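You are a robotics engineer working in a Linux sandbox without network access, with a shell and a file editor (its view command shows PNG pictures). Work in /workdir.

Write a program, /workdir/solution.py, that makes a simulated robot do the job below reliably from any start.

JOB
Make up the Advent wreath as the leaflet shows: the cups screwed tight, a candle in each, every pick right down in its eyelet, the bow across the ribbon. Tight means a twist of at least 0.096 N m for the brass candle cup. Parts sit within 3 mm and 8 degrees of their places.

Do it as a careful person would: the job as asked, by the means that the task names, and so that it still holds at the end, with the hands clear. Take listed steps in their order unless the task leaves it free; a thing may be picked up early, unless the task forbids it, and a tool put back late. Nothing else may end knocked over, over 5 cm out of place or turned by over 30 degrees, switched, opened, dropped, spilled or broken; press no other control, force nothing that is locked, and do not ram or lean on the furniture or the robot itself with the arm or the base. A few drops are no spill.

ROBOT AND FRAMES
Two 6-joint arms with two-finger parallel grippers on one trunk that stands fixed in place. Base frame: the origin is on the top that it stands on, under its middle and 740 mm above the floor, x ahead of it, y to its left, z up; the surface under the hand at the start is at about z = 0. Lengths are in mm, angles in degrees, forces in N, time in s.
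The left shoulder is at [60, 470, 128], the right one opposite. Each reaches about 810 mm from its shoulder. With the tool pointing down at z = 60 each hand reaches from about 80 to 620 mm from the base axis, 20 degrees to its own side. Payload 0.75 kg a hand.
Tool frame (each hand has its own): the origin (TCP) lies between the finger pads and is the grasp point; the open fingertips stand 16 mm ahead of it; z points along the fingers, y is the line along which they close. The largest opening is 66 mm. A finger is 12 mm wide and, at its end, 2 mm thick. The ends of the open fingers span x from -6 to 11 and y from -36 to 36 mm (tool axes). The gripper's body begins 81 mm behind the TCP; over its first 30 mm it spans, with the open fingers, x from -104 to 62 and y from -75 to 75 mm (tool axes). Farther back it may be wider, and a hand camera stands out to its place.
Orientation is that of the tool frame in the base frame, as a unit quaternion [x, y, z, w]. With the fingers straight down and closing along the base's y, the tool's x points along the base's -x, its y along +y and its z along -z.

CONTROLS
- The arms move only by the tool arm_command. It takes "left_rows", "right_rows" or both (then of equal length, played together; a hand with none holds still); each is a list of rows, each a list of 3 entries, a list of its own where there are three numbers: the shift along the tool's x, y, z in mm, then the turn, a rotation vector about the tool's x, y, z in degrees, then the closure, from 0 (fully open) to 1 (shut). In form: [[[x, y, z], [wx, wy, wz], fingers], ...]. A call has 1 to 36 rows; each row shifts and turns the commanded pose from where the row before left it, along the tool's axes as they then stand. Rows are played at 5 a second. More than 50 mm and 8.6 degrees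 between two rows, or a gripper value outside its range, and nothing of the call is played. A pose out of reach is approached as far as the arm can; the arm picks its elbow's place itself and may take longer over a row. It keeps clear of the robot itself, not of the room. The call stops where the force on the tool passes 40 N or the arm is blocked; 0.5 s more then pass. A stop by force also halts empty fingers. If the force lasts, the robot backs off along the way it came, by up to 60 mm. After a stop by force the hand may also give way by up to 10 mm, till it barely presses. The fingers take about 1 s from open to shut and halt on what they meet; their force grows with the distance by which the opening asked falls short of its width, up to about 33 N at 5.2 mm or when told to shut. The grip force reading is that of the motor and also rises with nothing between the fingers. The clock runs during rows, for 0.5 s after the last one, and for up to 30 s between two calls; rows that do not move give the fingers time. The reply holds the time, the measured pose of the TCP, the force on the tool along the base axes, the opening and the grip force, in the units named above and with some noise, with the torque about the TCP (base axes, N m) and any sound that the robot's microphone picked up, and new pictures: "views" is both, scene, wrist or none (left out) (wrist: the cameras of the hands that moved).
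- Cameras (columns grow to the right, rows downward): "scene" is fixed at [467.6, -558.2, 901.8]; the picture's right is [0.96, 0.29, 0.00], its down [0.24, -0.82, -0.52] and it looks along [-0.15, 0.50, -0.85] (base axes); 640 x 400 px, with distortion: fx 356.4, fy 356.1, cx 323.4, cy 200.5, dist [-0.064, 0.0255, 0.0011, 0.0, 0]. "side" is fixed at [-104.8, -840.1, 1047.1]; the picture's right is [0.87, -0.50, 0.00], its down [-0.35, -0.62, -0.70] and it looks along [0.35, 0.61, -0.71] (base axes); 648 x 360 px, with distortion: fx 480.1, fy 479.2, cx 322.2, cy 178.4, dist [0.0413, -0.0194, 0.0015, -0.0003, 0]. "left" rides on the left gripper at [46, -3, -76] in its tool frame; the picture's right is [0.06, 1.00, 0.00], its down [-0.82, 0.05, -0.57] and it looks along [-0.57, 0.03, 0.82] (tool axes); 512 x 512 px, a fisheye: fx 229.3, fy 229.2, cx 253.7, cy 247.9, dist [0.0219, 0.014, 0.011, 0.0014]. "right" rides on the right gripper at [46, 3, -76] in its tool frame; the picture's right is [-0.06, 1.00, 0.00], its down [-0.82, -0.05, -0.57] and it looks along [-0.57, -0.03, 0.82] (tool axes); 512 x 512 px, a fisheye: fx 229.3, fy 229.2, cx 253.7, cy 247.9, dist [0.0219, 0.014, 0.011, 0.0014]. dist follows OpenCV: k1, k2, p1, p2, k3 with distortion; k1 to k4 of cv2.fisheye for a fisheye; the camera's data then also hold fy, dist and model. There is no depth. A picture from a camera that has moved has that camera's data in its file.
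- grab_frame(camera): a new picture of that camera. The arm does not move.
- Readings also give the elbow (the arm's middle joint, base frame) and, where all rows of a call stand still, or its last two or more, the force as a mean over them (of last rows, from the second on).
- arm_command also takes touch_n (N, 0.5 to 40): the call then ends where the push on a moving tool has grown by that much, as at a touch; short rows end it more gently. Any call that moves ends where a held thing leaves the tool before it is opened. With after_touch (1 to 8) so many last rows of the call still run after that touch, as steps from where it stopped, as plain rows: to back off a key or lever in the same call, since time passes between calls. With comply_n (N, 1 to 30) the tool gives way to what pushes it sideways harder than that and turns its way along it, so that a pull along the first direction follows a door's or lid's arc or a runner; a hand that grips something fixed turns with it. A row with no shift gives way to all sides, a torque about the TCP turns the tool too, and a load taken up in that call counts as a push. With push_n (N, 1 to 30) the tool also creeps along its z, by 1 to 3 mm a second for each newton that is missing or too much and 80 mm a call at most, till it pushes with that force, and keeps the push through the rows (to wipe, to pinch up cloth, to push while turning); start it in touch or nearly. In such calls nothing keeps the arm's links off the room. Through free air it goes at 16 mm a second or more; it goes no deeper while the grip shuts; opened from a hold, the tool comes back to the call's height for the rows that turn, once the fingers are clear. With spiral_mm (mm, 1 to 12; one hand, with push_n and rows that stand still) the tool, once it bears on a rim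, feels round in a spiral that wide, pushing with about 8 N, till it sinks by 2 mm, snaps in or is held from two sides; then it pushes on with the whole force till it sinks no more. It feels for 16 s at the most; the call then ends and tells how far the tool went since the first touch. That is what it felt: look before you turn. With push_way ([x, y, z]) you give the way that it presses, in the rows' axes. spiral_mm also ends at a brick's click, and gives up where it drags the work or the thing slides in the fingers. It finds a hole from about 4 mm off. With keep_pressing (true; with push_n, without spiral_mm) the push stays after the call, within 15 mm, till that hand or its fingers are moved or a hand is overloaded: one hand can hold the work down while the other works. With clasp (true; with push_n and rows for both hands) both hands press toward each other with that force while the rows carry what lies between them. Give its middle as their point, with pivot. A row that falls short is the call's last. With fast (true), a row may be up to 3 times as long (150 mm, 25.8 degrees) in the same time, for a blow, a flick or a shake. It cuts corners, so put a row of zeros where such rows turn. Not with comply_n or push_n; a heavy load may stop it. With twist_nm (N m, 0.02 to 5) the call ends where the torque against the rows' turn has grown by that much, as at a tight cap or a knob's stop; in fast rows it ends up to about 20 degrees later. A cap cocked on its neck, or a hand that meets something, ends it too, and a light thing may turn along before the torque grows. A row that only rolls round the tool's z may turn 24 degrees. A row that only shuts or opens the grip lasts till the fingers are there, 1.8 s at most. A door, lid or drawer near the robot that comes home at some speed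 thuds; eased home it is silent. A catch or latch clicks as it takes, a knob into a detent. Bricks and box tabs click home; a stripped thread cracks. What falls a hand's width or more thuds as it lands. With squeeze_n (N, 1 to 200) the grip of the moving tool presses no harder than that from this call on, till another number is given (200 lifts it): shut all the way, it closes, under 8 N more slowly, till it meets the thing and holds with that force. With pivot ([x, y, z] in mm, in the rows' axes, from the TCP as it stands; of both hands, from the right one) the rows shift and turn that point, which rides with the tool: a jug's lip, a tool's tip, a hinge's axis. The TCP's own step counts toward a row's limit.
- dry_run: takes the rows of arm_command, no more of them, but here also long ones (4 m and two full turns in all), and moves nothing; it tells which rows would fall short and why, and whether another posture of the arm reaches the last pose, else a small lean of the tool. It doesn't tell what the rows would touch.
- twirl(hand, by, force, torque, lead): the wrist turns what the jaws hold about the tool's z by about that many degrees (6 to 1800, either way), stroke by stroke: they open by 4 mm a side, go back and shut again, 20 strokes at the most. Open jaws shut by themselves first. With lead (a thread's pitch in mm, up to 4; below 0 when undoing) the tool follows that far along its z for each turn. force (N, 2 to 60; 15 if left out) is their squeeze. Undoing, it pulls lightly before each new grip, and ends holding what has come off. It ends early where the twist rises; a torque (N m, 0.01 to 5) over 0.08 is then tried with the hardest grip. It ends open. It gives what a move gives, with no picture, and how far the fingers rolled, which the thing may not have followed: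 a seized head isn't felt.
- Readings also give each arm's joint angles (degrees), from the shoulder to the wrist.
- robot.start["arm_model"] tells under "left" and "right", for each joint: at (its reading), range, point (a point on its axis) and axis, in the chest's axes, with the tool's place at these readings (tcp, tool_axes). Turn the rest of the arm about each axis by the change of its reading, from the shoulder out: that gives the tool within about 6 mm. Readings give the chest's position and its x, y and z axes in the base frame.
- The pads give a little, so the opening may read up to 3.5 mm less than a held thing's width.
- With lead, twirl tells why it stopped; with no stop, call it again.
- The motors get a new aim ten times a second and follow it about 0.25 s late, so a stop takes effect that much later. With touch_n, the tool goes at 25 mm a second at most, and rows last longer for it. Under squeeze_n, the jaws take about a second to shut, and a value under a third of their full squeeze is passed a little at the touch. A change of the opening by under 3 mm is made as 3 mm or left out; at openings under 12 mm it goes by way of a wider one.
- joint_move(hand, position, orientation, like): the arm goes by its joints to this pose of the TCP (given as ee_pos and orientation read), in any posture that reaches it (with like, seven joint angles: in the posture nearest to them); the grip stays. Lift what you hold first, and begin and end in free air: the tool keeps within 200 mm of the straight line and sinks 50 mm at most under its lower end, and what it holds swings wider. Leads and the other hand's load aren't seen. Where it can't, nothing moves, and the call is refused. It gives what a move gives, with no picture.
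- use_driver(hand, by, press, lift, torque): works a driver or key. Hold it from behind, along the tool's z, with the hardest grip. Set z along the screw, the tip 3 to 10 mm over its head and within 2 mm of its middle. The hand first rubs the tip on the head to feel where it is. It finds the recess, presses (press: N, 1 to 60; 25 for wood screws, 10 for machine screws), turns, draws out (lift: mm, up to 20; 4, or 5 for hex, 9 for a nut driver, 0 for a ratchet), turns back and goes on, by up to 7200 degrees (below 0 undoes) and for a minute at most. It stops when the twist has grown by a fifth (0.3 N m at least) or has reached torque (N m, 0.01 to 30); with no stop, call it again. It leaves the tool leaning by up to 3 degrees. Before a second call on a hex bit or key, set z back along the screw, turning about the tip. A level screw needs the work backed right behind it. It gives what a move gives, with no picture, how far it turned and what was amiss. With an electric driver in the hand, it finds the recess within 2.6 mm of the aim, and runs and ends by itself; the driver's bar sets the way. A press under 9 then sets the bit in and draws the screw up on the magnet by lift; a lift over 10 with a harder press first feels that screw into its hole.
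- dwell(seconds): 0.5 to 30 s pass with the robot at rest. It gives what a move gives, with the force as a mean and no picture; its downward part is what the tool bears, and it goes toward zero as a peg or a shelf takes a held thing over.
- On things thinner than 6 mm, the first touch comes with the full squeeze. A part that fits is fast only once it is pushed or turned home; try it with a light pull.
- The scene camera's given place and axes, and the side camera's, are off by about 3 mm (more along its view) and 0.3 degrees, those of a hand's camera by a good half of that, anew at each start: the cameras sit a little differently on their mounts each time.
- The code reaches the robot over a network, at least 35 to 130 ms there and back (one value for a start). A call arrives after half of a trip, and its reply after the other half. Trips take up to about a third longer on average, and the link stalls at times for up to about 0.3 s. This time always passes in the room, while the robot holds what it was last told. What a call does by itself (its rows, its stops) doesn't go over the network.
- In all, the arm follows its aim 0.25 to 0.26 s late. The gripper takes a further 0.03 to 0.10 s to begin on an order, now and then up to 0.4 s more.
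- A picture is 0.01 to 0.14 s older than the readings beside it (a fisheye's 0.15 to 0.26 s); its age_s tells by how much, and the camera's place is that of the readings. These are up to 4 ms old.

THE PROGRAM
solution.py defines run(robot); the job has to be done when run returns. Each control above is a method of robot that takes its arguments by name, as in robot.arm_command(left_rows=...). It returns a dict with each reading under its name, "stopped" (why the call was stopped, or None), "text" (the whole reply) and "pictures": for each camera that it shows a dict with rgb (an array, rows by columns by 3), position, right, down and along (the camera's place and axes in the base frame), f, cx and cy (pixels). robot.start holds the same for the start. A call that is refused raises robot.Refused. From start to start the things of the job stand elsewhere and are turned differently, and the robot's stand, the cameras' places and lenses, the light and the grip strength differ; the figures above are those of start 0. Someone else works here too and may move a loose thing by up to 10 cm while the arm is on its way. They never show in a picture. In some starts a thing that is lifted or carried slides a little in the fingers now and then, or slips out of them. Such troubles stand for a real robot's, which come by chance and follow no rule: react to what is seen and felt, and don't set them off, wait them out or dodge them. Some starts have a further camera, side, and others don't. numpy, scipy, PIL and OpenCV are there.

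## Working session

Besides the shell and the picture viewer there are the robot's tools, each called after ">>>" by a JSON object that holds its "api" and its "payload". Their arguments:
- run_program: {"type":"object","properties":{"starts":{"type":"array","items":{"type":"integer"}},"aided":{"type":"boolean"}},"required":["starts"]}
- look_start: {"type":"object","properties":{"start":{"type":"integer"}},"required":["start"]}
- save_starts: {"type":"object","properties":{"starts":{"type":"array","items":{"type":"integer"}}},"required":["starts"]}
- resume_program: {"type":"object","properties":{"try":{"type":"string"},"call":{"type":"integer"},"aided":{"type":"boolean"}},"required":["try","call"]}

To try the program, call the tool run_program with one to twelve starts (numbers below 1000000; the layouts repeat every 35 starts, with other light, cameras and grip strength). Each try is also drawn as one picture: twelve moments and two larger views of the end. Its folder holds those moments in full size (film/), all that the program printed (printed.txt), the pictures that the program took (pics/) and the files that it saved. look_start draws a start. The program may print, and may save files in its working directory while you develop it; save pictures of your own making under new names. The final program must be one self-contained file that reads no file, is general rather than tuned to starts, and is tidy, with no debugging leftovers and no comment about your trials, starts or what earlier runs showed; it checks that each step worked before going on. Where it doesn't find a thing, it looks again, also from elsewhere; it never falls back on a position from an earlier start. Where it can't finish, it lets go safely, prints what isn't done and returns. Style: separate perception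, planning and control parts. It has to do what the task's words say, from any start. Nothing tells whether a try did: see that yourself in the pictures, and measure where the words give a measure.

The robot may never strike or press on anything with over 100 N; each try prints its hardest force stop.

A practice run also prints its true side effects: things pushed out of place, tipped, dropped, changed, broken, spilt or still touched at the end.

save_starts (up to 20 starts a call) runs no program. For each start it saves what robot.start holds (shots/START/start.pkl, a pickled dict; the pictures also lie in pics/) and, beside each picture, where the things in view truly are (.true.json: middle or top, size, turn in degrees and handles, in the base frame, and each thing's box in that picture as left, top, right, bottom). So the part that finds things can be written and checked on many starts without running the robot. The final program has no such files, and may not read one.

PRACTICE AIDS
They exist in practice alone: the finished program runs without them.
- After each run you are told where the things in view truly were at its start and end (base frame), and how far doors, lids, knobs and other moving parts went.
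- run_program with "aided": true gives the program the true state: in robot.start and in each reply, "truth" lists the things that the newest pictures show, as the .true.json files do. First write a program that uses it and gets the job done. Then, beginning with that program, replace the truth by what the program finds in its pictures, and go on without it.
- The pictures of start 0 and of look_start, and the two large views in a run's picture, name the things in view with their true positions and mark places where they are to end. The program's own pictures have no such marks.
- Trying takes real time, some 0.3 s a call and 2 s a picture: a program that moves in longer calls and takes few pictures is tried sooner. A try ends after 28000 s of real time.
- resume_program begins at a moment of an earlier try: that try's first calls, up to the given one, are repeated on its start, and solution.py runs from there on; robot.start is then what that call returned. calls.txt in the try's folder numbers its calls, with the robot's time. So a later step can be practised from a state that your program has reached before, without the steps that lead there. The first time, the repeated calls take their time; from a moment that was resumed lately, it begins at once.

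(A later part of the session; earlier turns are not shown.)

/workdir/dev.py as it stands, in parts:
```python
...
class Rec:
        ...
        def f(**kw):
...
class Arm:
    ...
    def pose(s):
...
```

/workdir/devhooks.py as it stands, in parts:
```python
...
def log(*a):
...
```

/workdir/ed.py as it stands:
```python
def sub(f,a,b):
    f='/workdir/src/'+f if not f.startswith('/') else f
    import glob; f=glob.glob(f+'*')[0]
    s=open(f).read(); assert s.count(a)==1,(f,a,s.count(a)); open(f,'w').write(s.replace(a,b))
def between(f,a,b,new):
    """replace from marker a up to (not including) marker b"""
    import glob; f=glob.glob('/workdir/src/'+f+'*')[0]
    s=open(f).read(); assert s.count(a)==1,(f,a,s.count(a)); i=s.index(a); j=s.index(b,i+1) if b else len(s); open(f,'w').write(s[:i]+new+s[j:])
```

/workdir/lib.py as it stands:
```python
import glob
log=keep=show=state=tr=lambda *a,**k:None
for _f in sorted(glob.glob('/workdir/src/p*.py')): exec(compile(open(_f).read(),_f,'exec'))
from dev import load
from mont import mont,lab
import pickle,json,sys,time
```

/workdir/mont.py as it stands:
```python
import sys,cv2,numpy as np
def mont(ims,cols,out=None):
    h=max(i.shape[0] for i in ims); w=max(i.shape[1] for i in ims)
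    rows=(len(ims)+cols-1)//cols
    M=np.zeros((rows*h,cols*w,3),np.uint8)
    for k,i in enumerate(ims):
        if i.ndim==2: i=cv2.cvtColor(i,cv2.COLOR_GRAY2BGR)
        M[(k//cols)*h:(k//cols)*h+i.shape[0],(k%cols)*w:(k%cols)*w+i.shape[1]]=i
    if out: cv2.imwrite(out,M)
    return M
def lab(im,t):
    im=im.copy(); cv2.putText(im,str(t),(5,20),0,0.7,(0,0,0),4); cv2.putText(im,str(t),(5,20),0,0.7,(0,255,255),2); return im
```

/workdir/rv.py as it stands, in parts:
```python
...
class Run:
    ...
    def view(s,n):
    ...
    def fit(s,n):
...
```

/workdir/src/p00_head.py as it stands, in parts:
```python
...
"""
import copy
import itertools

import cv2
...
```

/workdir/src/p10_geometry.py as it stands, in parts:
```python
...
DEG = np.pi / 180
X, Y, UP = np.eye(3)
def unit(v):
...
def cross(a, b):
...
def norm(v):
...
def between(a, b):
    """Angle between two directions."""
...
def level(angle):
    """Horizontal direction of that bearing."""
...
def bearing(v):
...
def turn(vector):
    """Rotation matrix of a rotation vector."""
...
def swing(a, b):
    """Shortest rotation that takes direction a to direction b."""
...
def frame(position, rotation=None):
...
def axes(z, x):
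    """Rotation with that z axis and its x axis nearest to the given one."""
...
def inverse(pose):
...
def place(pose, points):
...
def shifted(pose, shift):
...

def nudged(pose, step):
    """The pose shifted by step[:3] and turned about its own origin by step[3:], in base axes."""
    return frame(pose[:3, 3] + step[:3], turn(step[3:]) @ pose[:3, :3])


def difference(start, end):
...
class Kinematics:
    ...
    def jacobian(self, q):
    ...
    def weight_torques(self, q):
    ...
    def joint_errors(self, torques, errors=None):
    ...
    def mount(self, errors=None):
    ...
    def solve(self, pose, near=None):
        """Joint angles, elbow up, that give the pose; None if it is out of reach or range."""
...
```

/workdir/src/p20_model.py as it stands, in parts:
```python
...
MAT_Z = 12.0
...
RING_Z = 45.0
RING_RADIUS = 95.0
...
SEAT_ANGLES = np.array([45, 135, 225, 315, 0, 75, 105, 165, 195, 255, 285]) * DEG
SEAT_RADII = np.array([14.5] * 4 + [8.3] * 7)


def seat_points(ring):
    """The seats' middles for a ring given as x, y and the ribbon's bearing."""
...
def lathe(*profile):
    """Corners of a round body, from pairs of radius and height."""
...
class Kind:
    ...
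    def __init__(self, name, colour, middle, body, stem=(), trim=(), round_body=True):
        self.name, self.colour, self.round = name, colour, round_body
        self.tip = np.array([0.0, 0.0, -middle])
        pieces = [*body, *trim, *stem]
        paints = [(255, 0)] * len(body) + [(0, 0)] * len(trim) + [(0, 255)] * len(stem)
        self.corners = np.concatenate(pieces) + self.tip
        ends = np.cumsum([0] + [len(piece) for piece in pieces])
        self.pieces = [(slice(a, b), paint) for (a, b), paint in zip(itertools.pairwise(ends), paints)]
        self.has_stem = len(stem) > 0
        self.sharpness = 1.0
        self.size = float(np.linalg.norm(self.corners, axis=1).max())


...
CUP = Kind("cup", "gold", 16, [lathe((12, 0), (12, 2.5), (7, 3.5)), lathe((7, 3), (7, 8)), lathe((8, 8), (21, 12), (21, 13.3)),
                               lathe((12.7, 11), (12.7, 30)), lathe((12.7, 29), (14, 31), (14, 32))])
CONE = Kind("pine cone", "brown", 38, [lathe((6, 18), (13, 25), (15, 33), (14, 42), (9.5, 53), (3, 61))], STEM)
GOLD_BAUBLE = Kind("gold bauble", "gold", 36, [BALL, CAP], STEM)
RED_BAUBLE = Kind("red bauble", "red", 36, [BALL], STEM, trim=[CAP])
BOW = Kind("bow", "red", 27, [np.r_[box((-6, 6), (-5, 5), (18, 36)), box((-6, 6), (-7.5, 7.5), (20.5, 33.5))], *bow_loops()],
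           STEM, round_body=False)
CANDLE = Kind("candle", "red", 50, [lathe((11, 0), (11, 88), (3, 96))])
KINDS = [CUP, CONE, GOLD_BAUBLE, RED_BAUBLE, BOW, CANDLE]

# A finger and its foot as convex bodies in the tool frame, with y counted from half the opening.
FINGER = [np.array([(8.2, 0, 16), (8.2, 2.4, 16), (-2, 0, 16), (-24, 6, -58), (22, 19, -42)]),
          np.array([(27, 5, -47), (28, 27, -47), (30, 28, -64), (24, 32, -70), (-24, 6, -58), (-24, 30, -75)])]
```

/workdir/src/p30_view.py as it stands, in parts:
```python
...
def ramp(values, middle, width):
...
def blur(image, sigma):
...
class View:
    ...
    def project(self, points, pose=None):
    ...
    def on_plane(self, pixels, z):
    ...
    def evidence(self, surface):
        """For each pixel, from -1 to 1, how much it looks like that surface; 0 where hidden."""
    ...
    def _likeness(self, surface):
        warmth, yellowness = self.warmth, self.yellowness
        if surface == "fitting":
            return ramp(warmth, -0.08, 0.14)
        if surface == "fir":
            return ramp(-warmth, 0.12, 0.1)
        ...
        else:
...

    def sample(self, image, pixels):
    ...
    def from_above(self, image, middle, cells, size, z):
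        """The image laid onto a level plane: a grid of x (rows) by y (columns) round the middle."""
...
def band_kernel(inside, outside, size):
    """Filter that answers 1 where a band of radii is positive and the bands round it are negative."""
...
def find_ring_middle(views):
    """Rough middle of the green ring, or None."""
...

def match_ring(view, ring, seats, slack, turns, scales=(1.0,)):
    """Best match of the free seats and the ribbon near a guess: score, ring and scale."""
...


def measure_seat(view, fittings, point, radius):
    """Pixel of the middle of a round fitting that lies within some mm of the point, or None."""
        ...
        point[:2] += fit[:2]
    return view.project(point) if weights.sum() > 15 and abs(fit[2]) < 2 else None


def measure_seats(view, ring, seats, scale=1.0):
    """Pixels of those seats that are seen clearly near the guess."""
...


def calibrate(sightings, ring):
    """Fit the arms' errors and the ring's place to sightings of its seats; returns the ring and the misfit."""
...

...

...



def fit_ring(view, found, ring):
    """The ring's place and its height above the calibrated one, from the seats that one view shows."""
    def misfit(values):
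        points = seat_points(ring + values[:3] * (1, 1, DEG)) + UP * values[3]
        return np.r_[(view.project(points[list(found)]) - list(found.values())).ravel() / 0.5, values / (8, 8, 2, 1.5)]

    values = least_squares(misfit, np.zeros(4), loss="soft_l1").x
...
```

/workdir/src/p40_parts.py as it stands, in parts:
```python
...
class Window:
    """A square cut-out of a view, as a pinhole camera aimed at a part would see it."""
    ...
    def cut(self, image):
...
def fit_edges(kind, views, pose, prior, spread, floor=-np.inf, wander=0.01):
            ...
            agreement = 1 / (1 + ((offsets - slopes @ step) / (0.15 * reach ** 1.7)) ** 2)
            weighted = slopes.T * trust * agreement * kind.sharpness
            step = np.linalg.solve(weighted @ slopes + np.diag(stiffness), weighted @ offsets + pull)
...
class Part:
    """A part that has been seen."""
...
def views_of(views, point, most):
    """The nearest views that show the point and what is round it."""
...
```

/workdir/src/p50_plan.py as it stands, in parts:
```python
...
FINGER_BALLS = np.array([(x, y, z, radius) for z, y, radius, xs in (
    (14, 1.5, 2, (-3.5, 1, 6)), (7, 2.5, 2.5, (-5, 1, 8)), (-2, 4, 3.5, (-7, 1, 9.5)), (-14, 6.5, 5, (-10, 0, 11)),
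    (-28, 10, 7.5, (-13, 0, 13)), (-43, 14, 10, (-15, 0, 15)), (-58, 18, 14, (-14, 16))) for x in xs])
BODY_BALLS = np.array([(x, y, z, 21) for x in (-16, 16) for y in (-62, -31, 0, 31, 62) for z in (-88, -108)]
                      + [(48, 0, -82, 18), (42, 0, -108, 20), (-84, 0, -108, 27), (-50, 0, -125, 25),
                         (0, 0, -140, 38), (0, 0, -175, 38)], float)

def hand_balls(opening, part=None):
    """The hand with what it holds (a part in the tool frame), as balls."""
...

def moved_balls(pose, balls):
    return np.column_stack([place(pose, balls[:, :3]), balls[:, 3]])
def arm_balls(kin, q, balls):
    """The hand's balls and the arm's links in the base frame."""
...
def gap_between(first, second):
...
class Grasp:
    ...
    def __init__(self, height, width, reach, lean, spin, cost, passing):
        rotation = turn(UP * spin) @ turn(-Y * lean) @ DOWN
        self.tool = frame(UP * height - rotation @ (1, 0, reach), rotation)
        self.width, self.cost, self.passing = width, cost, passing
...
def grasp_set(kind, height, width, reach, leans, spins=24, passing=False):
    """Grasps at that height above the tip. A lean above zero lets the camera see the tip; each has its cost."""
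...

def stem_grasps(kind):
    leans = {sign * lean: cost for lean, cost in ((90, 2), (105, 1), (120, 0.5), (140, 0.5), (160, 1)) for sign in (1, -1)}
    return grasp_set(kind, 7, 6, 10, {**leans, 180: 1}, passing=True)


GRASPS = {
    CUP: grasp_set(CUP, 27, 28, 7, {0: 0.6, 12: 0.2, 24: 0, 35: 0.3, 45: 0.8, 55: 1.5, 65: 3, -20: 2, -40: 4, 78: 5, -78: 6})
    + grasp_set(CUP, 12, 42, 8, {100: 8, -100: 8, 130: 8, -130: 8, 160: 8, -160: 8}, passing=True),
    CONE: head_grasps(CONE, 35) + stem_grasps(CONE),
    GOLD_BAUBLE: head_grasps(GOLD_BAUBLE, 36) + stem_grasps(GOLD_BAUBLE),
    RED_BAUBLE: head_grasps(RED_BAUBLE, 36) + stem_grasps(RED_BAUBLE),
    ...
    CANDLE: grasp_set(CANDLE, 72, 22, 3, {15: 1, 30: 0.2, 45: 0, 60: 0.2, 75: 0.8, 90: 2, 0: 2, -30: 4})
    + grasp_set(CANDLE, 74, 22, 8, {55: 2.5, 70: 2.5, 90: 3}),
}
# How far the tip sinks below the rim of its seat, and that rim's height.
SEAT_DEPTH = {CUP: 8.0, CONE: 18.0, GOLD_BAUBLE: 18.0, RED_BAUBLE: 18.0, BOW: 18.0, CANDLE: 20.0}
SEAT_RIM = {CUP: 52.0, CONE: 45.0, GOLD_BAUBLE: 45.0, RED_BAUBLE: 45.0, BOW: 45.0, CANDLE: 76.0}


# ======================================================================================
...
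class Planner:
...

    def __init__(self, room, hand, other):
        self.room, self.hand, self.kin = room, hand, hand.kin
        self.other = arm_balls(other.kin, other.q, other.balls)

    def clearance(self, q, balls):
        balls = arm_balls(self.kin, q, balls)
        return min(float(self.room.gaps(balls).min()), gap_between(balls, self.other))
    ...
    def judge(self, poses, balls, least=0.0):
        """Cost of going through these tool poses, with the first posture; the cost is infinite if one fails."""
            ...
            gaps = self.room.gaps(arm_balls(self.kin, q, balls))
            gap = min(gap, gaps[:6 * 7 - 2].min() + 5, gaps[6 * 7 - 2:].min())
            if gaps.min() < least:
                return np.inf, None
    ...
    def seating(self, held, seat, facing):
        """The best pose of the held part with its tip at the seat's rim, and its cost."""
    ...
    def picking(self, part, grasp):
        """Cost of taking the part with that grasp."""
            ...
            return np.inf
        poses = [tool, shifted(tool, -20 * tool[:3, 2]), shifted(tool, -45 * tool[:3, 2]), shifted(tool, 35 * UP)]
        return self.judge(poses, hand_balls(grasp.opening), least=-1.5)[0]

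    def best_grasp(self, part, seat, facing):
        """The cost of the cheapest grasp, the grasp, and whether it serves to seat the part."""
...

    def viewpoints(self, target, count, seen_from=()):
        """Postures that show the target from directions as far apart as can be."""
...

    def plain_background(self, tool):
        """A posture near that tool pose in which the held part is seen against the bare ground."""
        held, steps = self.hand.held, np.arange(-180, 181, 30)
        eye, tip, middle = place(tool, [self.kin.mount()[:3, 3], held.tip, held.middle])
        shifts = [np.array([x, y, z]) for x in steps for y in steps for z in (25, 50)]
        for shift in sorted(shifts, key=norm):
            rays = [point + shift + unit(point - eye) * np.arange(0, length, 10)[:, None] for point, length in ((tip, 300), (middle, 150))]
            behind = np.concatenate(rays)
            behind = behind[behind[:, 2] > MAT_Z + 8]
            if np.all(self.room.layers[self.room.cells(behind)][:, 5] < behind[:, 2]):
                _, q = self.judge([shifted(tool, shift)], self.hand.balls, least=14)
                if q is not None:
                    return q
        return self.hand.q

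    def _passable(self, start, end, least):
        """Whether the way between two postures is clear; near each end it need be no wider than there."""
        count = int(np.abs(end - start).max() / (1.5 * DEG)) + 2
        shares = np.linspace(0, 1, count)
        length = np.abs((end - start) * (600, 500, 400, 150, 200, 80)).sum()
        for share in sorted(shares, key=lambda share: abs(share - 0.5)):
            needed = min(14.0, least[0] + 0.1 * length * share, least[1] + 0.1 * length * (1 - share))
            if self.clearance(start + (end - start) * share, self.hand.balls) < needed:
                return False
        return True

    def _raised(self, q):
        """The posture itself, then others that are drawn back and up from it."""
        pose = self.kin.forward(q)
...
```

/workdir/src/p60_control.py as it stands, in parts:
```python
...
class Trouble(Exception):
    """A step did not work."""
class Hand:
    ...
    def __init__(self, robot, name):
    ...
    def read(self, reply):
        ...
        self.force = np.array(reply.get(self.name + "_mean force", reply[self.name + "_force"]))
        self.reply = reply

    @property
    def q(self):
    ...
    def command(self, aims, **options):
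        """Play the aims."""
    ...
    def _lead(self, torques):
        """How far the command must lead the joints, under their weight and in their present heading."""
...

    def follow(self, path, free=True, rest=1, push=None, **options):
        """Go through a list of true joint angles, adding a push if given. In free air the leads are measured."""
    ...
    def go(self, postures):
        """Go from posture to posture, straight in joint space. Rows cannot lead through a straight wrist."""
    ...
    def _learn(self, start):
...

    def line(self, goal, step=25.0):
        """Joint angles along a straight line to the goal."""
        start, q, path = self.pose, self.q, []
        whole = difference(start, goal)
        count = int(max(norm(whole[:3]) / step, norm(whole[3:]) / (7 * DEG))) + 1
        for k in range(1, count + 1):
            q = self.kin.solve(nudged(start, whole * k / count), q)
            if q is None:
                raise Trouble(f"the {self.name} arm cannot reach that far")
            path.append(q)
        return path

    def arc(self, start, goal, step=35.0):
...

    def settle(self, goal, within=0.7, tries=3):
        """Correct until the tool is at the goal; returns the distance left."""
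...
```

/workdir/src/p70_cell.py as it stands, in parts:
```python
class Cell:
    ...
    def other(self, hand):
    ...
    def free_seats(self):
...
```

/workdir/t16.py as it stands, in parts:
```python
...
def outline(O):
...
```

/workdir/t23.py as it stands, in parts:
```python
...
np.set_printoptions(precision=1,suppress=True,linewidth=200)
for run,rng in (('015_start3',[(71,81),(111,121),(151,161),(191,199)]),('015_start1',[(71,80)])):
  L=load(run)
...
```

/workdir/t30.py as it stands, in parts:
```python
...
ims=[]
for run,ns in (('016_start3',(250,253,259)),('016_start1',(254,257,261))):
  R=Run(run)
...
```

View /workdir/runs/016_start4/film.png

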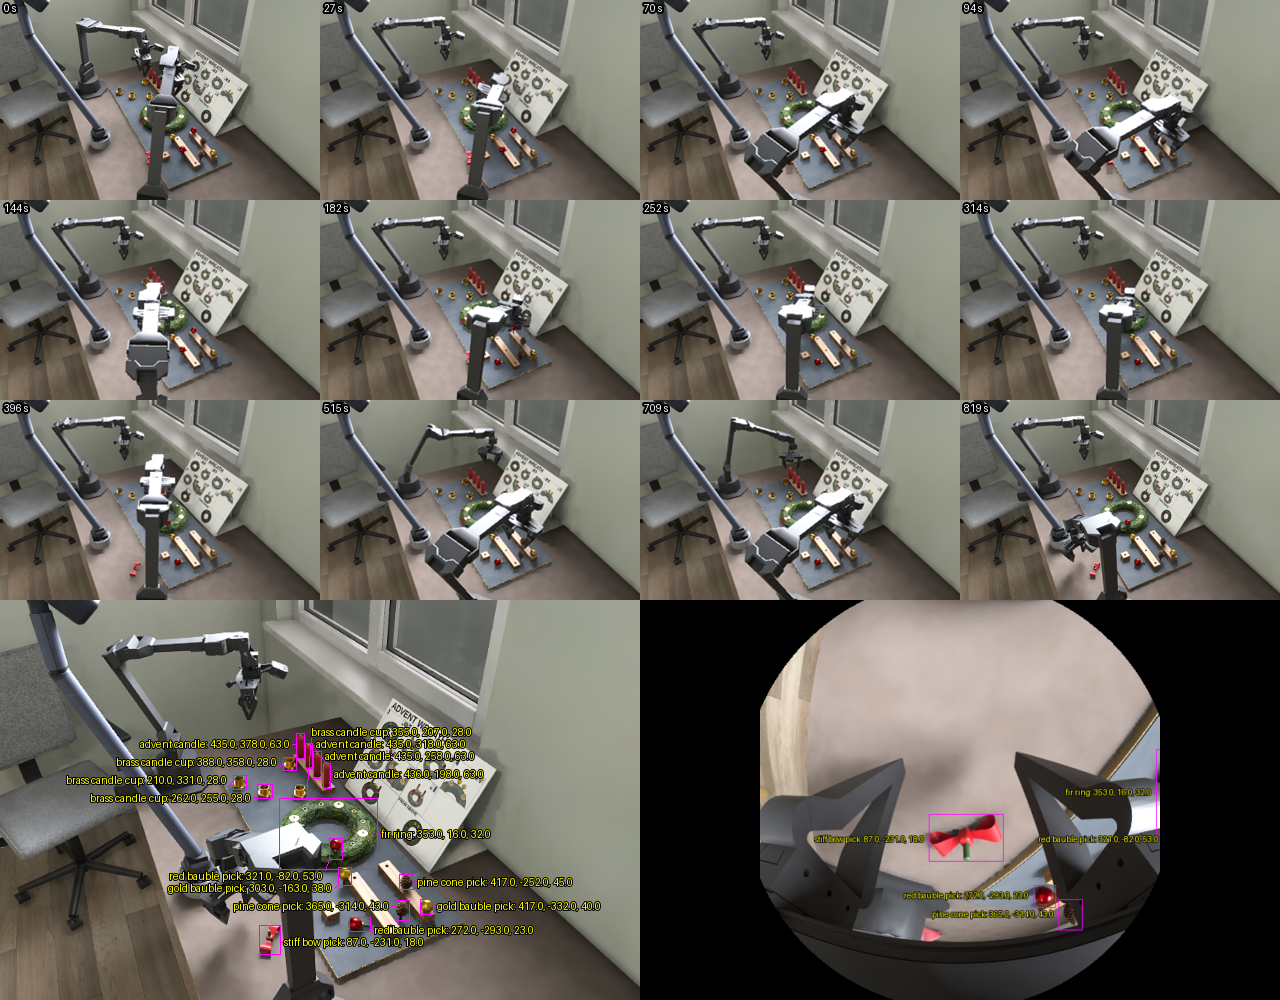

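```bash
cd /workdir
python - <<'EOF'
from ed import *
sub('p30','''            return ramp(warmth, -0.08, 0.14)
''','''            return np.minimum(ramp(warmth, -0.08, 0.14), ramp(np.maximum(yellowness, 0) - warmth, -0.22, 0.14))
''')
sub('p20','[lathe((11, 0), (11, 88), (3, 96))]','[lathe(*[(11, z) for z in range(0, 89, 22)], (3, 96))]')
EOF
cat > t32.py <<'EOF'
from rv import *
ims=[]
for run in ('016_start7','016_start3','015_start1'):
    R=Run(run)
    import re
    ring={'016_start7':None}.get(run)
    txt=open(f'runs/{run}/dev.txt').read()
    for n in list(R.V):
        if n==0: continue
        v=R.view(n)
        if ring is None:
            m=find_ring_middle([v]); 
            if m is None: continue
            s,r,_=match_ring(v,np.r_[m,0],range(11),20,np.arange(0,360,2)*DEG)
            if s<2.5: continue
            ring=r
        p=seat_points(ring)[4]
        if norm(p-v.pose[:3,3])<190 and views_of([v],p,1):
            s,r,_=match_ring(v,ring,range(11),12,np.arange(-4,5,2)*DEG); f=measure_seats(v,r,range(11))
            w=Window(v,p,30,.25); im=np.uint8(np.clip(w.cut(np.ascontiguousarray(v.rgb[...,::-1])),0,255)); e=np.uint8(127+127*w.cut(v.evidence('fitting')))
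            t=''
            if 4 in f and len(f)>2:
                r2,rise=fit_ring(v,{k:f[k] for k in f if k!=4},r); t=str((v.on_plane(f[4],RING_Z+rise)-seat_points(r2)[4])[:2])
            ims+=[lab(im,n),lab(cv2.cvtColor(e,cv2.COLOR_GRAY2BGR),t or str(4 in f))]
print(len(ims)); mont(ims[:32],8,'v/a.png')
EOF
python t32.py
```

```text
44
```

View /workdir/v/a.png

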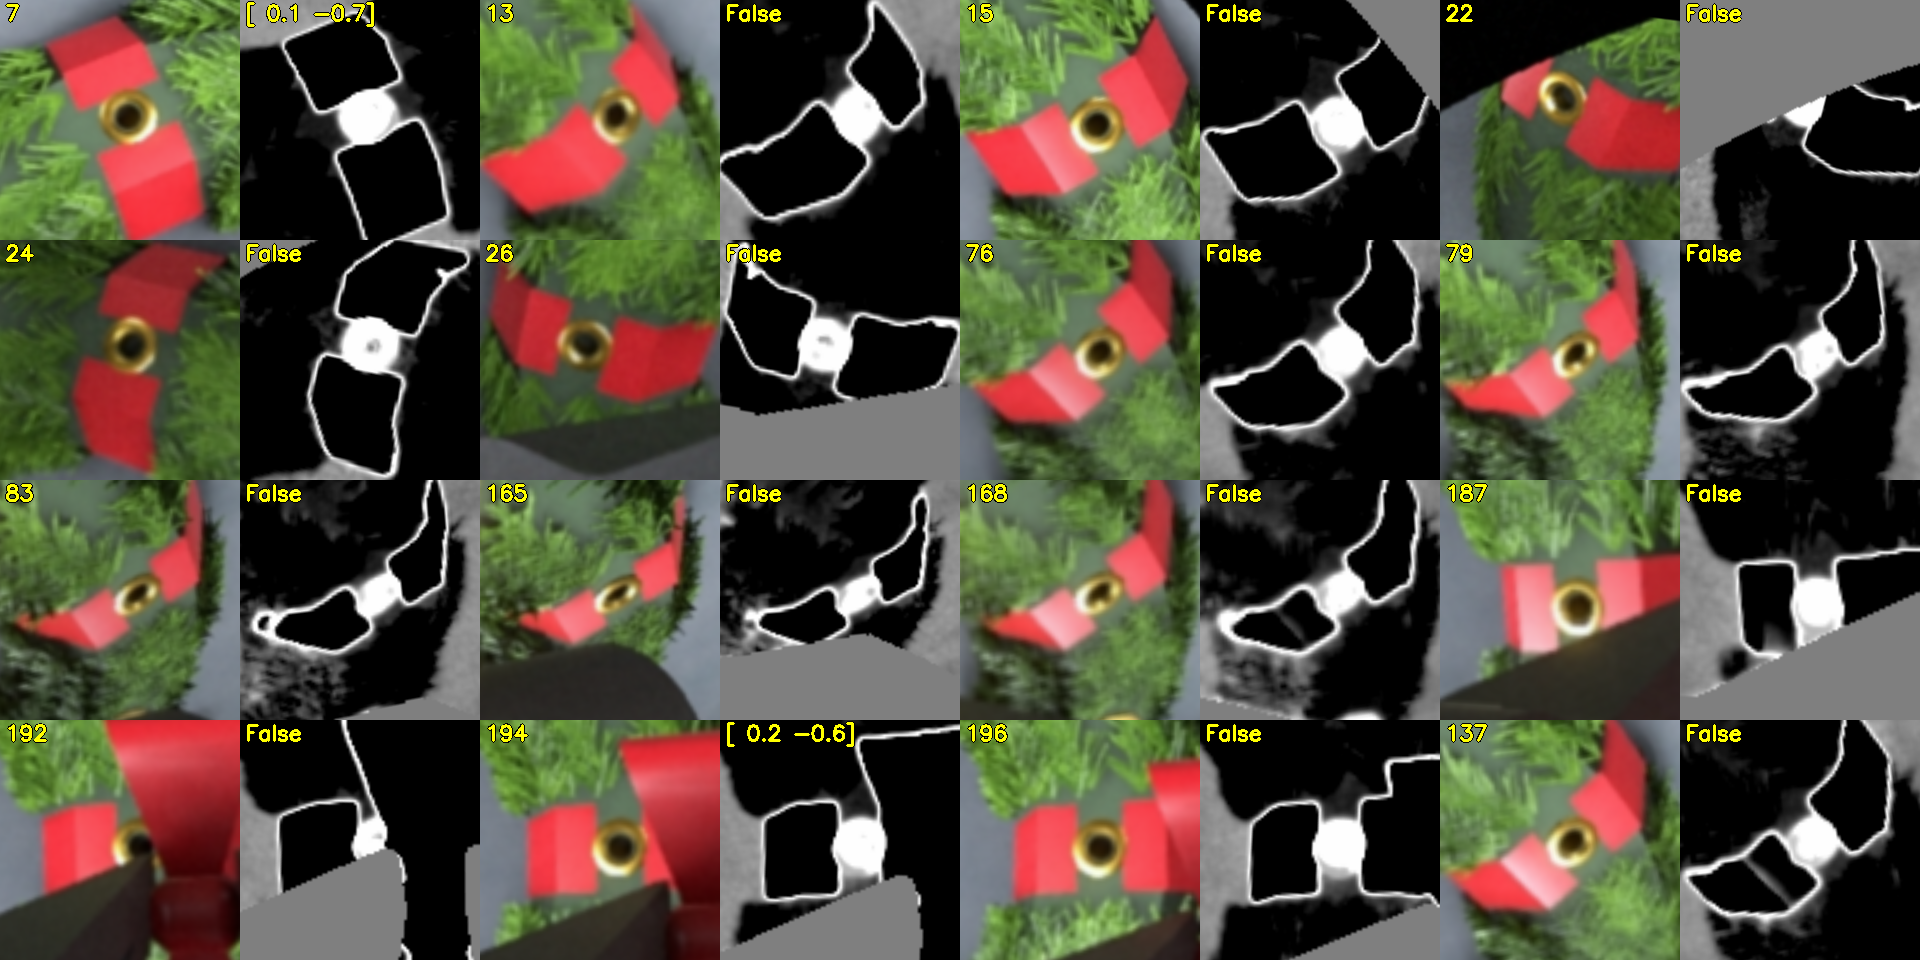

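```bash
cd /workdir && cat > t33.py <<'EOF'
from rv import *
import lib,inspect
src=open('src/p30_view.py').read(); f=src[src.index('def measure_seat('):src.index('def measure_seats(')].replace('def measure_seat','def ms').replace("return view.project(point) if weights.sum() > 15 and abs(fit[2]) < 2 else None","return point,radius+fit[2],weights.sum()")
exec(f)
out={}
for run in ('016_start7','016_start3','015_start1'):
    R=Run(run); ring=None
    for n in list(R.V):
        if n==0: continue
        v=R.view(n)
        if ring is None:
            m=find_ring_middle([v]); 
            if m is None: continue
            s,r,_=match_ring(v,np.r_[m,0],range(11),20,np.arange(0,360,2)*DEG)
            if s<2.5: continue
            ring=r
        if norm(np.r_[ring[:2],45]-v.pose[:3,3])>250: continue
        s,r,_=match_ring(v,ring,range(11),12,np.arange(-4,5,2)*DEG); f=measure_seats(v,r,range(11)); f.pop(4,0)
        if len(f)<3: continue
        r2,rise=fit_ring(v,f,r); P=seat_points(r2)+UP*rise
        for k,p in enumerate(P):
            if norm(p-v.pose[:3,3])<190 and between(p-v.pose[:3,3],-UP)<55*DEG and views_of([v],p,1):
                m=ms(v,v.evidence('fitting'),p,14.5 if k<4 else 7 if k==4 else 8)
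                if m: out.setdefault('disc' if k<4 else 'bow' if k==4 else 'eye',[]).append(np.r_[(m[0]-p)[:2],m[1],m[2]])
np.set_printoptions(precision=2)
for k,a in out.items(): a=np.array(a); print(k,len(a),a.mean(0),a.std(0),a.min(0),a.max(0))
print(np.array(out['bow']))
EOF
python t33.py
```

```text
disc 49 [-0.   -0.15 14.52 25.77] [0.48 0.39 0.52 6.31] [-1.41 -1.5  13.6   5.14] [ 1.86  1.56 16.58 31.48]
bow 16 [-0.19 -0.2   7.52 12.6 ] [0.44 0.44 0.27 2.2 ] [-1.48 -0.83  6.77  7.07] [ 0.43  0.39  7.87 16.97]
eye 68 [-0.07 -0.    8.18 25.05] [0.37 0.38 0.32 4.91] [-1.73 -2.23  7.61  5.64] [ 1.15  0.9   9.08 30.1 ]
[[ 0.08 -0.68  7.57 14.7 ]
 [-0.4  -0.19  7.85 11.92]
 [ 0.   -0.65  7.6  12.98]
 [-0.06  0.3   7.87 13.1 ]
 [-0.43 -0.72  7.75 13.86]
 [-0.18  0.37  7.42 11.32]
 [-1.48  0.23  7.78 10.38]
 [ 0.08 -0.83  7.25 14.83]
 [ 0.37 -0.82  6.77  7.07]
 [ 0.19 -0.64  7.13 16.97]
 [-0.26 -0.05  7.6  14.64]
 [-0.23  0.09  7.49 10.35]
 [ 0.    0.01  7.52 12.58]
 [-0.66 -0.25  7.56 12.29]
 [ 0.43  0.39  7.57 12.3 ]
 [-0.5   0.18  7.63 12.26]]
```

```bash
cd /workdir && cat > t34.py <<'EOF'
s=open('t33.py').read().replace('return point,radius+fit[2],weights.sum()','return point,radius+fit[2],weights.sum(),np.where(good,edges+radius-design[:,:2]@fit[:2],np.nan)')
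s=s.replace("                if m: out","                if m and k==4: E.append(np.roll(m[3],-int(round(r2[2]/np.pi*16))))\n                if m: out").replace('out={}','out={};E=[]').split('np.set_printoptions(precision=2)')[0]
exec(s); print(np.nanmedian(E,0)); print(np.isnan(E).mean(0))
EOF
python t34.py
```

```text
[ 6.7  6.8  6.8  7.1  8.   9.8  8.   7.9  8.   7.9  8.   9.7  7.9  7.2  6.9  6.8  6.9  6.9  7.   7.3  8.1 10.1  8.   8.   8.   7.9  7.9 10.1  7.9  7.1  6.7  6.6]
[0.1 0.1 0.1 0.1 0.1 0.2 0.  0.  0.  0.  0.1 0.2 0.  0.  0.  0.  0.  0.  0.  0.1 0.1 0.3 0.2 0.1 0.1 0.2 0.2 0.3 0.1 0.1 0.1 0.1]
```

```bash
cd /workdir && cp -r src src_ctx4 && python - <<'EOF'
from ed import *
# ---------- model
sub('p20','''SEAT_RADII = np.array([14.5] * 4 + [8.3] * 7)
''','''STUDS = (0, 1, 2, 3)
RIBBON_EYELET = 4
''')
sub('p20','''        self.sharpness = 1.0
''','')
sub('p40',' * agreement * kind.sharpness',' * agreement')
sub('p20','''KINDS = [CUP, CONE, GOLD_BAUBLE, RED_BAUBLE, BOW, CANDLE]
''','''KINDS = [CUP, CONE, GOLD_BAUBLE, RED_BAUBLE, BOW, CANDLE]
# The leaflet's steps in their order, with the seats that each fills.
STEPS = {CUP: STUDS, CONE: (6, 9), GOLD_BAUBLE: (7, 8), RED_BAUBLE: (5, 10), BOW: (RIBBON_EYELET,), CANDLE: STUDS}
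# The height of a seat's rim, and how far the tip sinks below it.
SEAT_RIM = {CUP: 51.0, CONE: 44.0, GOLD_BAUBLE: 44.0, RED_BAUBLE: 44.0, BOW: 44.0, CANDLE: 76.0}
SEAT_DEPTH = {CUP: 7.0, CONE: 18.0, GOLD_BAUBLE: 18.0, RED_BAUBLE: 18.0, BOW: 18.0, CANDLE: 20.0}
''')
between('p50','# How far the tip sinks below','\n\n# =====','')
# ---------- ring perception
between('p30','def match_ring(','def calibrate(','''def free_seats(mounted):
    return [seat for seat in range(len(SEAT_ANGLES)) if seat not in [taken for _, taken in mounted]]


def match_ring(view, ring, mounted, slack, turns, scales=(1.0,)):
    """Best match of the free seats, the mounted parts and the ribbon near a guess: score, ring and scale."""
    size = 1.5
    reach, cells = int(slack / size), int((slack + 122 * max(scales)) / size) + 2

    @functools.cache
    def round_spots(surface, radius, z):
        image = view.from_above(view.evidence(surface), ring, cells, size, z)
        answer = np.maximum(cv2.filter2D(image, -1, band_kernel((0, radius), ((radius + 1, radius + 5),), size)), 0) ** 2
        return blur(cv2.dilate(answer, np.ones((3, 3))), 1.2)

    red = 0.4 * cv2.blur(np.maximum(view.from_above(view.evidence("red"), ring, cells, size, RING_Z), 0), (7, 7))
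    marks = [(red, radius, 0.0) for radius in (80, 110)]
    marks += [(round_spots("fitting", 14 if seat in STUDS else 8, RING_Z), RING_RADIUS, SEAT_ANGLES[seat])
              for seat in free_seats(mounted)]
    marks += [(round_spots(kind.colour, 22 if kind is CUP else 17, 61), RING_RADIUS, SEAT_ANGLES[seat])
              for kind, seat in mounted if kind not in (BOW, CANDLE)]
    best = (-1.0, ring, 1.0)
    for angle, scale in itertools.product(ring[2] + np.asarray(turns), scales):
        total = 0
        for answer, radius, offset in marks:
            i, j = np.round(cells + scale * radius * level(angle + offset)[:2] / size).astype(int)
            total = total + answer[i - reach:i + reach + 1, j - reach:j + reach + 1]
        if total.max() > best[0]:
            shift = (np.array(np.unravel_index(total.argmax(), total.shape)) - reach) * size
            best = (float(total.max()), np.r_[ring[:2] + shift, angle], scale)
    return best


SPOKES = np.array([level(k * np.pi / 16) for k in range(32)])


def measure_seat(view, point, outline):
    """Pixel of the middle of a fitting near the point, or None. Its outline is its radius along each spoke."""
    steps = np.arange(-4, 4.01, 0.25)
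    design = np.column_stack([SPOKES[:, :2], np.ones(32)])
    point = np.array(point)
    for _ in range(3):
        pixels = view.project(point + SPOKES[:, None] * (outline[:, None] + steps)[..., None])
        profiles = view.sample(view.evidence("fitting"), pixels)
        sums = np.cumsum(profiles, axis=1)
        last = np.minimum(sums.argmax(1), len(steps) - 2)
        good = (2 * sums.max(1) - sums[:, -1] > 8) & (last > 1) & (last < len(steps) - 3) & (profiles != 0).all(1)
        if good.sum() < 10:
            return None
        before, after = profiles[np.arange(32), last], profiles[np.arange(32), last + 1]
        edges = steps[last] + 0.25 * np.clip(before / np.maximum(before - after, 1e-3), 0, 1)
        weights = good.astype(float)
        for _ in range(6):
            fit = np.linalg.solve((design.T * weights) @ design + np.diag([0.01, 0.01, 0.5]), (design.T * weights) @ edges)
            weights = good / (1 + ((edges - design @ fit) / 0.4) ** 2)
        point[:2] += fit[:2]
    return view.project(point) if weights.sum() > 15 and abs(fit[2]) < 2 else None


def measure_seats(view, ring, mounted, scale=1.0):
    """Pixels of those free seats that are seen clearly near the guess."""
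    found, points = {}, seat_points(ring)
    points[:, :2] = ring[:2] + scale * (points[:, :2] - ring[:2])
    for seat in free_seats(mounted):
        under_ribbon = (seat == RIBBON_EYELET) & (np.abs(SPOKES @ level(ring[2])) > 0.8)
        pixel = measure_seat(view, points[seat], scale * np.where(under_ribbon, 6.9, 14.5 if seat in STUDS else 8.1))
        if pixel is not None:
            found[seat] = pixel
    return found


''')
sub('p30','''** 2)))




def fit_ring''','''** 2)))


def fit_ring''')
sub('p00','import copy\n','import copy\nimport functools\n')
EOF
sed -e 's/range(11)/[]/g' t32.py > t32b.py; cat >> t32b.py <<'EOF'
EOF
sed -i 's/ims+=\[lab(im,n),lab(cv2.cvtColor(e,cv2.COLOR_GRAY2BGR),t or str(4 in f))\]/ims+=[im]; print(run,n,t or 4 in f,round(between(p-v.pose[:3,3],-UP)\/DEG))/' t32b.py; python t32b.py
```

```text
016_start7 7 [ 0.2 -0.7] 10
016_start7 13 [-0.2 -0.2] 34
016_start7 15 [-0.1 -0.6] 22
016_start7 22 False 39
016_start7 24 [-0.2  0.3] 26
016_start7 26 [-0.4 -0.8] 31
016_start7 76 [-0.3 -0.3] 38
016_start7 79 [-1.1 -0.1] 51
016_start7 83 [-4.3  2.1] 58
016_start7 165 True 63
016_start7 168 True 53
016_start7 187 [0.1 0.3] 24
016_start7 192 False 11
016_start7 194 [0.2 0.1] 15
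016_start7 196 [ 0.2 -0. ] 20
016_start3 137 [-0.2 -0.4] 38
016_start3 230 [ 0.2 -0.9] 56
016_start3 259 False 6
015_start1 7 [-0.3  0.3] 32
015_start1 11 [-0.6 -0.2] 6
015_start1 13 [0.3 0.3] 14
015_start1 15 [-0.3  0.3] 29
22
```

```bash
cd /workdir && python - <<'EOF'
from ed import *
# ---------- planning
between('p50','def hand_balls(','def moved_balls(','''def part_balls(part):
    corners = place(part.pose, part.kind.corners[::len(part.kind.corners) // 40])
    return np.column_stack([corners, np.zeros(len(corners))])


def hand_balls(opening, part=None):
    """The hand with what it holds (a part in the tool frame), as balls; the fingers come first."""
    finger = FINGER_BALLS + (0, opening / 2, 0, 0)
    return np.concatenate([finger, finger * (1, -1, 1, 1), BODY_BALLS] + ([part_balls(part)] if part else []))


''')
sub('p50','rotation @ (1, 0, reach)','rotation[:, 2] * reach')
between('p50','def stem_grasps(','GRASPS = {','''def stem_grasps(kind):
    leans = {sign * lean: cost for lean, cost in ((90, 2), (105, 1), (120, 0.5), (140, 0.5), (160, 1)) for sign in (1, -1)}
    head = part_balls(Part(kind, np.eye(4)))
    head = head[head[:, 2] > kind.tip[2] + 17]
    return [grasp for grasp in grasp_set(kind, 7, 6, 10, {**leans, 180: 1}, passing=True)
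            if kind.round or gap_between(moved_balls(grasp.tool, hand_balls(grasp.opening)), head) > 0]


''')
sub('p50','''{55: 2.5, 70: 2.5, 90: 3}),
}
''','''{55: 2.5, 70: 2.5, 90: 3})
    + grasp_set(CANDLE, 22, 22, 8, {90: 2, 115: 1, 140: 1, -115: 1, -140: 1}, passing=True),
}
# For each lean, grasps all round a cup, clockwise.
SCREW_GRASPS = [grasp_set(CUP, 27, 28, 7, {lean: lean}, spins=36)[::-1] for lean in (0, 10, 18, 26, 34, 42)]
SCREW_OPENING = 46
''')
sub('p50','''            gap = min(gap, gaps[:6 * 7 - 2].min() + 5, gaps[6 * 7 - 2:].min())
''','''            gap = min(gap, gaps.min() + 5, gaps[2 * len(FINGER_BALLS):].min())
''')
between('p50','    def __init__(self, room, hand, other):','    def clearance','''    def __init__(self, room, hand, other):
        self.room, self.hand, self.kin = room, hand, hand.kin
        self.other = arm_balls(other.kin, other.q, other.balls)
        self.prospects = {}

''')
between('p50','    def best_grasp(','    def viewpoints(','''    def prospect(self, kind, grasp, seat, facing):
        """Cost of what follows on a grasp: seating the part, or else passing it to the other hand."""
        if grasp.family not in self.prospects:
            cost = 15 if grasp.passing else self.seating(Part(kind, inverse(grasp.tool)), seat, facing)[0]
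            self.prospects[grasp.family] = min(cost, 25)
        return self.prospects[grasp.family]

    def best_grasp(self, part, seat, facing):
        """The cost of the cheapest grasp of a loose part, and that grasp."""
        best = (np.inf, None)
        for grasp in sorted(GRASPS[part.kind], key=lambda grasp: grasp.cost):
            cost = grasp.cost + self.prospect(part.kind, grasp, seat, facing) if grasp.cost < best[0] else np.inf
            if cost < best[0]:
                best = min(best, (cost + self.picking(part, grasp), grasp), key=lambda option: option[0])
        return best

    def taking_over(self, giver, seat, facing):
        """A grasp of the part that the giver's hand holds, and the posture in which that hand offers it."""
        held, options = giver.hand.held, []
        in_the_way = np.r_[hand_balls(giver.hand.opening), hand_balls(giver.hand.opening + 14)]
        for grasp in GRASPS[held.kind]:
            tool = held.pose @ grasp.tool
            gap = min(gap_between(moved_balls(backed(tool, back), hand_balls(grasp.opening)), in_the_way) for back in (0, 25))
            if gap > 2.5:
                options.append((grasp.cost + self.prospect(held.kind, grasp, seat, facing) + 4 * max(0.0, 1 - gap / 10), grasp))
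        best = (np.inf, None, None)
        for cost, grasp in sorted(options, key=lambda option: option[0])[:40]:
            if cost + 2 < best[0]:
                strain, posture = self._meeting(giver, held.pose @ grasp.tool, hand_balls(grasp.opening))
                best = min(best, (cost + strain, grasp, posture), key=lambda option: option[0])
        return best[1:]

    def _meeting(self, giver, relative, balls):
        """Cost and the giver's posture for the best place where this tool has that pose in the giver's tool frame."""
        across = unit(self.kin.shoulder - giver.kin.shoulder)
        pair = axes(UP - relative[:3, 2], UP + relative[:3, 2] + 0.01 * X)
        best, loaded = (np.inf, None), giver.hand.balls
        for x, z, roll, slope, yaw in itertools.product((190, 290), (130, 200, 270), (0, 40, -40, 90, -90, 180), (0, 30, -30), (0, 30, -30)):
            rotation = turn(UP * yaw * DEG) @ turn(X * slope * DEG) @ turn(Y * roll * DEG) @ axes(across, -UP) @ pair.T
            offer = frame((x, 0, z), rotation)
            cost, posture = giver.judge([offer, backed(offer, 45)], loaded, least=20)
            if cost < best[0]:
                cost += z / 150 + self.judge([backed(offer @ relative, 45), offer @ relative], balls, least=20)[0]
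                best = min(best, (cost, posture), key=lambda option: option[0])
        return best

    def strokes(self, cup):
        """The merit of the best run of grasps that follow a cup clockwise, and these grasps."""
        best, balls = (-np.inf, None), hand_balls(SCREW_OPENING)
        for grasps in SCREW_GRASPS:
            postures = [self.judge([cup.pose @ grasp.tool], balls, least=3)[1] for grasp in grasps]
            run, last = [], None
            for grasp, q in 2 * list(zip(grasps, postures)):
                usable = q is not None and abs(q[5]) < 155 * DEG and abs(q[3]) < 70 * DEG
                run = run + [grasp] if usable and run and np.abs(q - last).max() < 40 * DEG else [grasp] * usable
                last = q
                if len(run) > 3:
                    best = max(best, (10 * len(run) / (1 + grasp.cost / 40) / (2 if grasp.cost else 1), run), key=lambda option: option[0])
        return best

    def free_spot(self):
        """A tool pose in which the held part rests on bare ground, upright if it can be."""
        held, pose = self.hand.held, self.hand.pose
        steps, balls = np.arange(-240, 241, 30), hand_balls(self.hand.opening + 16, held)
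        spots = [pose[:3, 3] * (1, 1, 0) + (x, y, 0) for x, y in sorted(itertools.product(steps, steps), key=norm)]
        for spot in spots:
            ground, around = self.room.layers[self.room.cells(spot)][[0, -2]]
            down = axes(-UP, self.kin.shoulder - spot)
            for rotation in (swing(down @ held.pose[:3, 2], UP) @ down, down) * int(ground == around <= MAT_Z):
                lowest = place(frame(spot, rotation) @ held.pose, held.kind.corners)[:, 2].min()
                tool = frame(spot + UP * (ground - lowest), rotation)
                if self.judge([shifted(tool, 30 * UP), tool], balls, least=-3)[0] < np.inf:
                    return tool
        raise Trouble(f"there is no room to put the {held.kind.name} down")

''')
between('p50','    def plain_background(','    def _passable(','''    def plain_background(self, tool):
        """A posture near that tool pose in which the held part is seen against the bare ground."""
        held, steps = self.hand.held, np.arange(-180, 181, 30)
        eye, tip, middle = place(tool, [self.kin.mount()[:3, 3], held.tip, held.middle])
        shifts = [np.array([x, y, z]) for x in steps for y in steps for z in (25, 50)]
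        for shift in sorted(shifts, key=norm):
            rays = [point + shift + unit(point - eye) * np.arange(0, length, 10)[:, None] for point, length in ((tip, 300), (middle, 150))]
            behind = np.concatenate(rays)
            behind = behind[behind[:, 2] > MAT_Z + 8]
            if np.all(self.room.layers[self.room.cells(behind)][:, 5] < behind[:, 2]):
                _, q = self.judge([shifted(tool, shift)], self.hand.balls, least=14)
                if q is not None:
                    return q
        return self.hand.q

    def lookouts(self, tool, view, points):
        """Postures near that tool pose from which the points are seen past the fingers and the load of that view."""
        steps = np.arange(-60, 61, 10)
        shifts = sorted((np.array([x, y, z]) for x in steps for y in steps for z in (22, 36, 54)), key=norm)
        while shifts:
            shift = shifts.pop(0)
            if view.sample(view.seen, view.project(points, shifted(tool, shift) @ self.kin.mount())[None]).min() > 0.5:
                _, q = self.judge([shifted(tool, shift)], self.hand.balls, least=10)
                if q is not None:
                    yield q
                    shifts = [other for other in shifts if norm(other - shift) > 25]

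''')
sub('p50','''shifted(tool, -20 * tool[:3, 2]), shifted(tool, -45 * tool[:3, 2]),''','''backed(tool, 20), backed(tool, 45),''')
sub('p10','''def nudged(pose, step):''','''def backed(pose, distance):
    """The pose drawn back along its own z axis."""
    return shifted(pose, -distance * pose[:3, 2])


def nudged(pose, step):''')
# ---------- control
between('p60','    def follow(','    def go(','''    def aims(self, path, push=0.0):
        """Commands that lead through a list of true joint angles, bearing down with the push in N."""
        aims, last = [], self.reading
        self.heading = np.sign(np.linalg.solve(self.kin.jacobian(last), (0, 0, -push, 0, 0, 0))) * (0, 1, 1, 0, 1, 0)
        for q in path:
            torques = self.kin.weight_torques(q)
            target = q - self.kin.joint_errors(torques)
            moving = np.abs(target - last) > self.LEAST_STEP
            self.heading, last = np.where(moving, np.sign(target - last), self.heading), np.where(moving, target, last)
            aims.append(last + self._lead(torques) + self._give(q, push))
        return aims

    def _give(self, q, push):
        """How far the joints give when the hand bears down with that force."""
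        return -push * self.kin.jacobian(q)[2] / 1000 / self.STIFFNESS if push else 0

    def follow(self, path, free=True, rest=1):
        """Go through a list of true joint angles. In free air the leads are measured."""
        start, aims = self.reading, self.aims(path)
        self.command(aims + aims[-1:] * rest)
        if free:
            self._learn(start)

    def shift(self, shift, step=8.0, free=True):
        self.follow(self.line(shifted(self.pose, shift), step), free)

''')
between('p60','    def settle(',None,'''    def touch_down(self, goal, point, beyond):
        """Lower a point of the tool frame through its place at the goal, till it meets something or is that far beyond.

        In these short shifts each joint keeps turning one way, so that its friction stays as it is.
        Returns where the point passed that place or ended above it, and its height at the end.
        """
        aim = place(goal, point)
        outward = level(bearing(aim - self.kin.shoulder))
        ways = np.array([outward, cross(UP, outward), UP])
        for start in ((0, 8, 24), (0, 3.5, 15)):
            self.follow(self.line(shifted(goal, start @ ways), 4))
        gaps, lag = [ways @ (place(self.pose, point) - aim)], 0.0
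        while gaps[-1][2] > -beyond and lag < 2.6:
            out, aside, height = gaps[-1]
            drop = 2.5 if abs(height) < 7 else 4.0
            mending = (np.clip(-0.7 * out, -0.3 * drop, 0.3 * drop), min(-0.7 * aside, 0)) if height > -1 else (0, 0)
            self.command([self.aim + np.linalg.solve(self.kin.jacobian(self.aim), np.r_[(*mending, -drop) @ ways, 0, 0, 0])])
            gaps.append(ways @ (place(self.pose, point) - aim))
            lag = (0.8 if height < 9 else 0.4) * lag * (len(gaps) > 3) + (gaps[-1][2] - height + drop) * (len(gaps) > 2)
        passed = min(gaps, key=lambda gap: abs(gap[2] - 1))
        log('     down', *gaps[2:])  # dev
        return aim + passed @ ways, aim[2] + gaps[-1][2]

    def press(self, force):
        """Bear down harder by that force, on what the hand has touched down on."""
        self.command([self.aim + self._give(self.q, force * k / 3) for k in (1, 2, 3, 3)])

    def look(self):
        """Stand still and return the hand camera's picture."""
        self.command([self.aim], views="wrist")
        return self.reply["pictures"][self.name]

    def grip(self, opening, rows=1, **options):
        self.closure = float(np.clip(1 - opening / self.OPEN, 0, 1))
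        self.command([self.aim] * rows, **options)
        return self.opening

    def let_go(self, opening):
        """Take the strain off the joints, then open."""
        self.follow([self.q], free=False)
        self.held = None
        self.grip(opening, rows=2)
''')
sub('p60','''        self.reply = reply

''','''        along = Rotation.from_quat(reply[self.name + "_orientation"]).apply(UP)
        self.twist = abs(float(along @ reply[self.name + "_ft_torque"]))
        self.reply = reply

''')
sub('p60','''    def line(self, goal, step=25.0):
        """Joint angles along a straight line to the goal."""
        start, q, path = self.pose, self.q, []
        whole = difference(start, goal)
        count = int(max(norm(whole[:3]) / step, norm(whole[3:]) / (7 * DEG))) + 1
        for k in range(1, count + 1):
            q = self.kin.solve(nudged(start, whole * k / count), q)
            if q is None:
                raise Trouble(f"the {self.name} arm cannot reach that far")
            path.append(q)
        return path
''','''    def through(self, poses):
        """Joint angles for tool poses that follow closely on the present one."""
        path = [self.q]
        for pose in poses:
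            path.append(self.kin.solve(pose, path[-1]))
            if path[-1] is None:
                raise Trouble(f"the {self.name} arm cannot reach that far")
        return path[1:]

    def line(self, goal, step=25.0):
        """Joint angles along a straight line to the goal."""
        start = self.pose
        whole = difference(start, goal)
        count = int(max(norm(whole[:3]) / step, norm(whole[3:]) / (7 * DEG))) + 1
        return self.through([nudged(start, whole * k / count) for k in range(1, count + 1)])
''')
EOF
grep -n "def go" -A16 src/p60_control.py
```

```text
142:    def go(self, postures):
143-        """Go from posture to posture, straight in joint space. Rows cannot lead through a straight wrist."""
144-        path, last = [], self.q
145-        for posture in postures:
146-            if last[4] * posture[4] < 0 or min(abs(last[4]), abs(posture[4])) < 10 * DEG:
147-                if path:
148-                    self.follow(path, free=False, rest=0)
149-                torques = self.kin.weight_torques(posture)
150-                self.heading, path = np.sign(posture - last), []
151-                self._joint_move(posture - self.kin.joint_errors(torques) + self._lead(torques))
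152-            else:
153-                path += self.arc(last, posture)
154-            last = posture
155-        self.follow(path or [last], rest=2)
156-
157-    def _learn(self, start):
158-        travel = min(norm(self.reading - start), 1.0)
```

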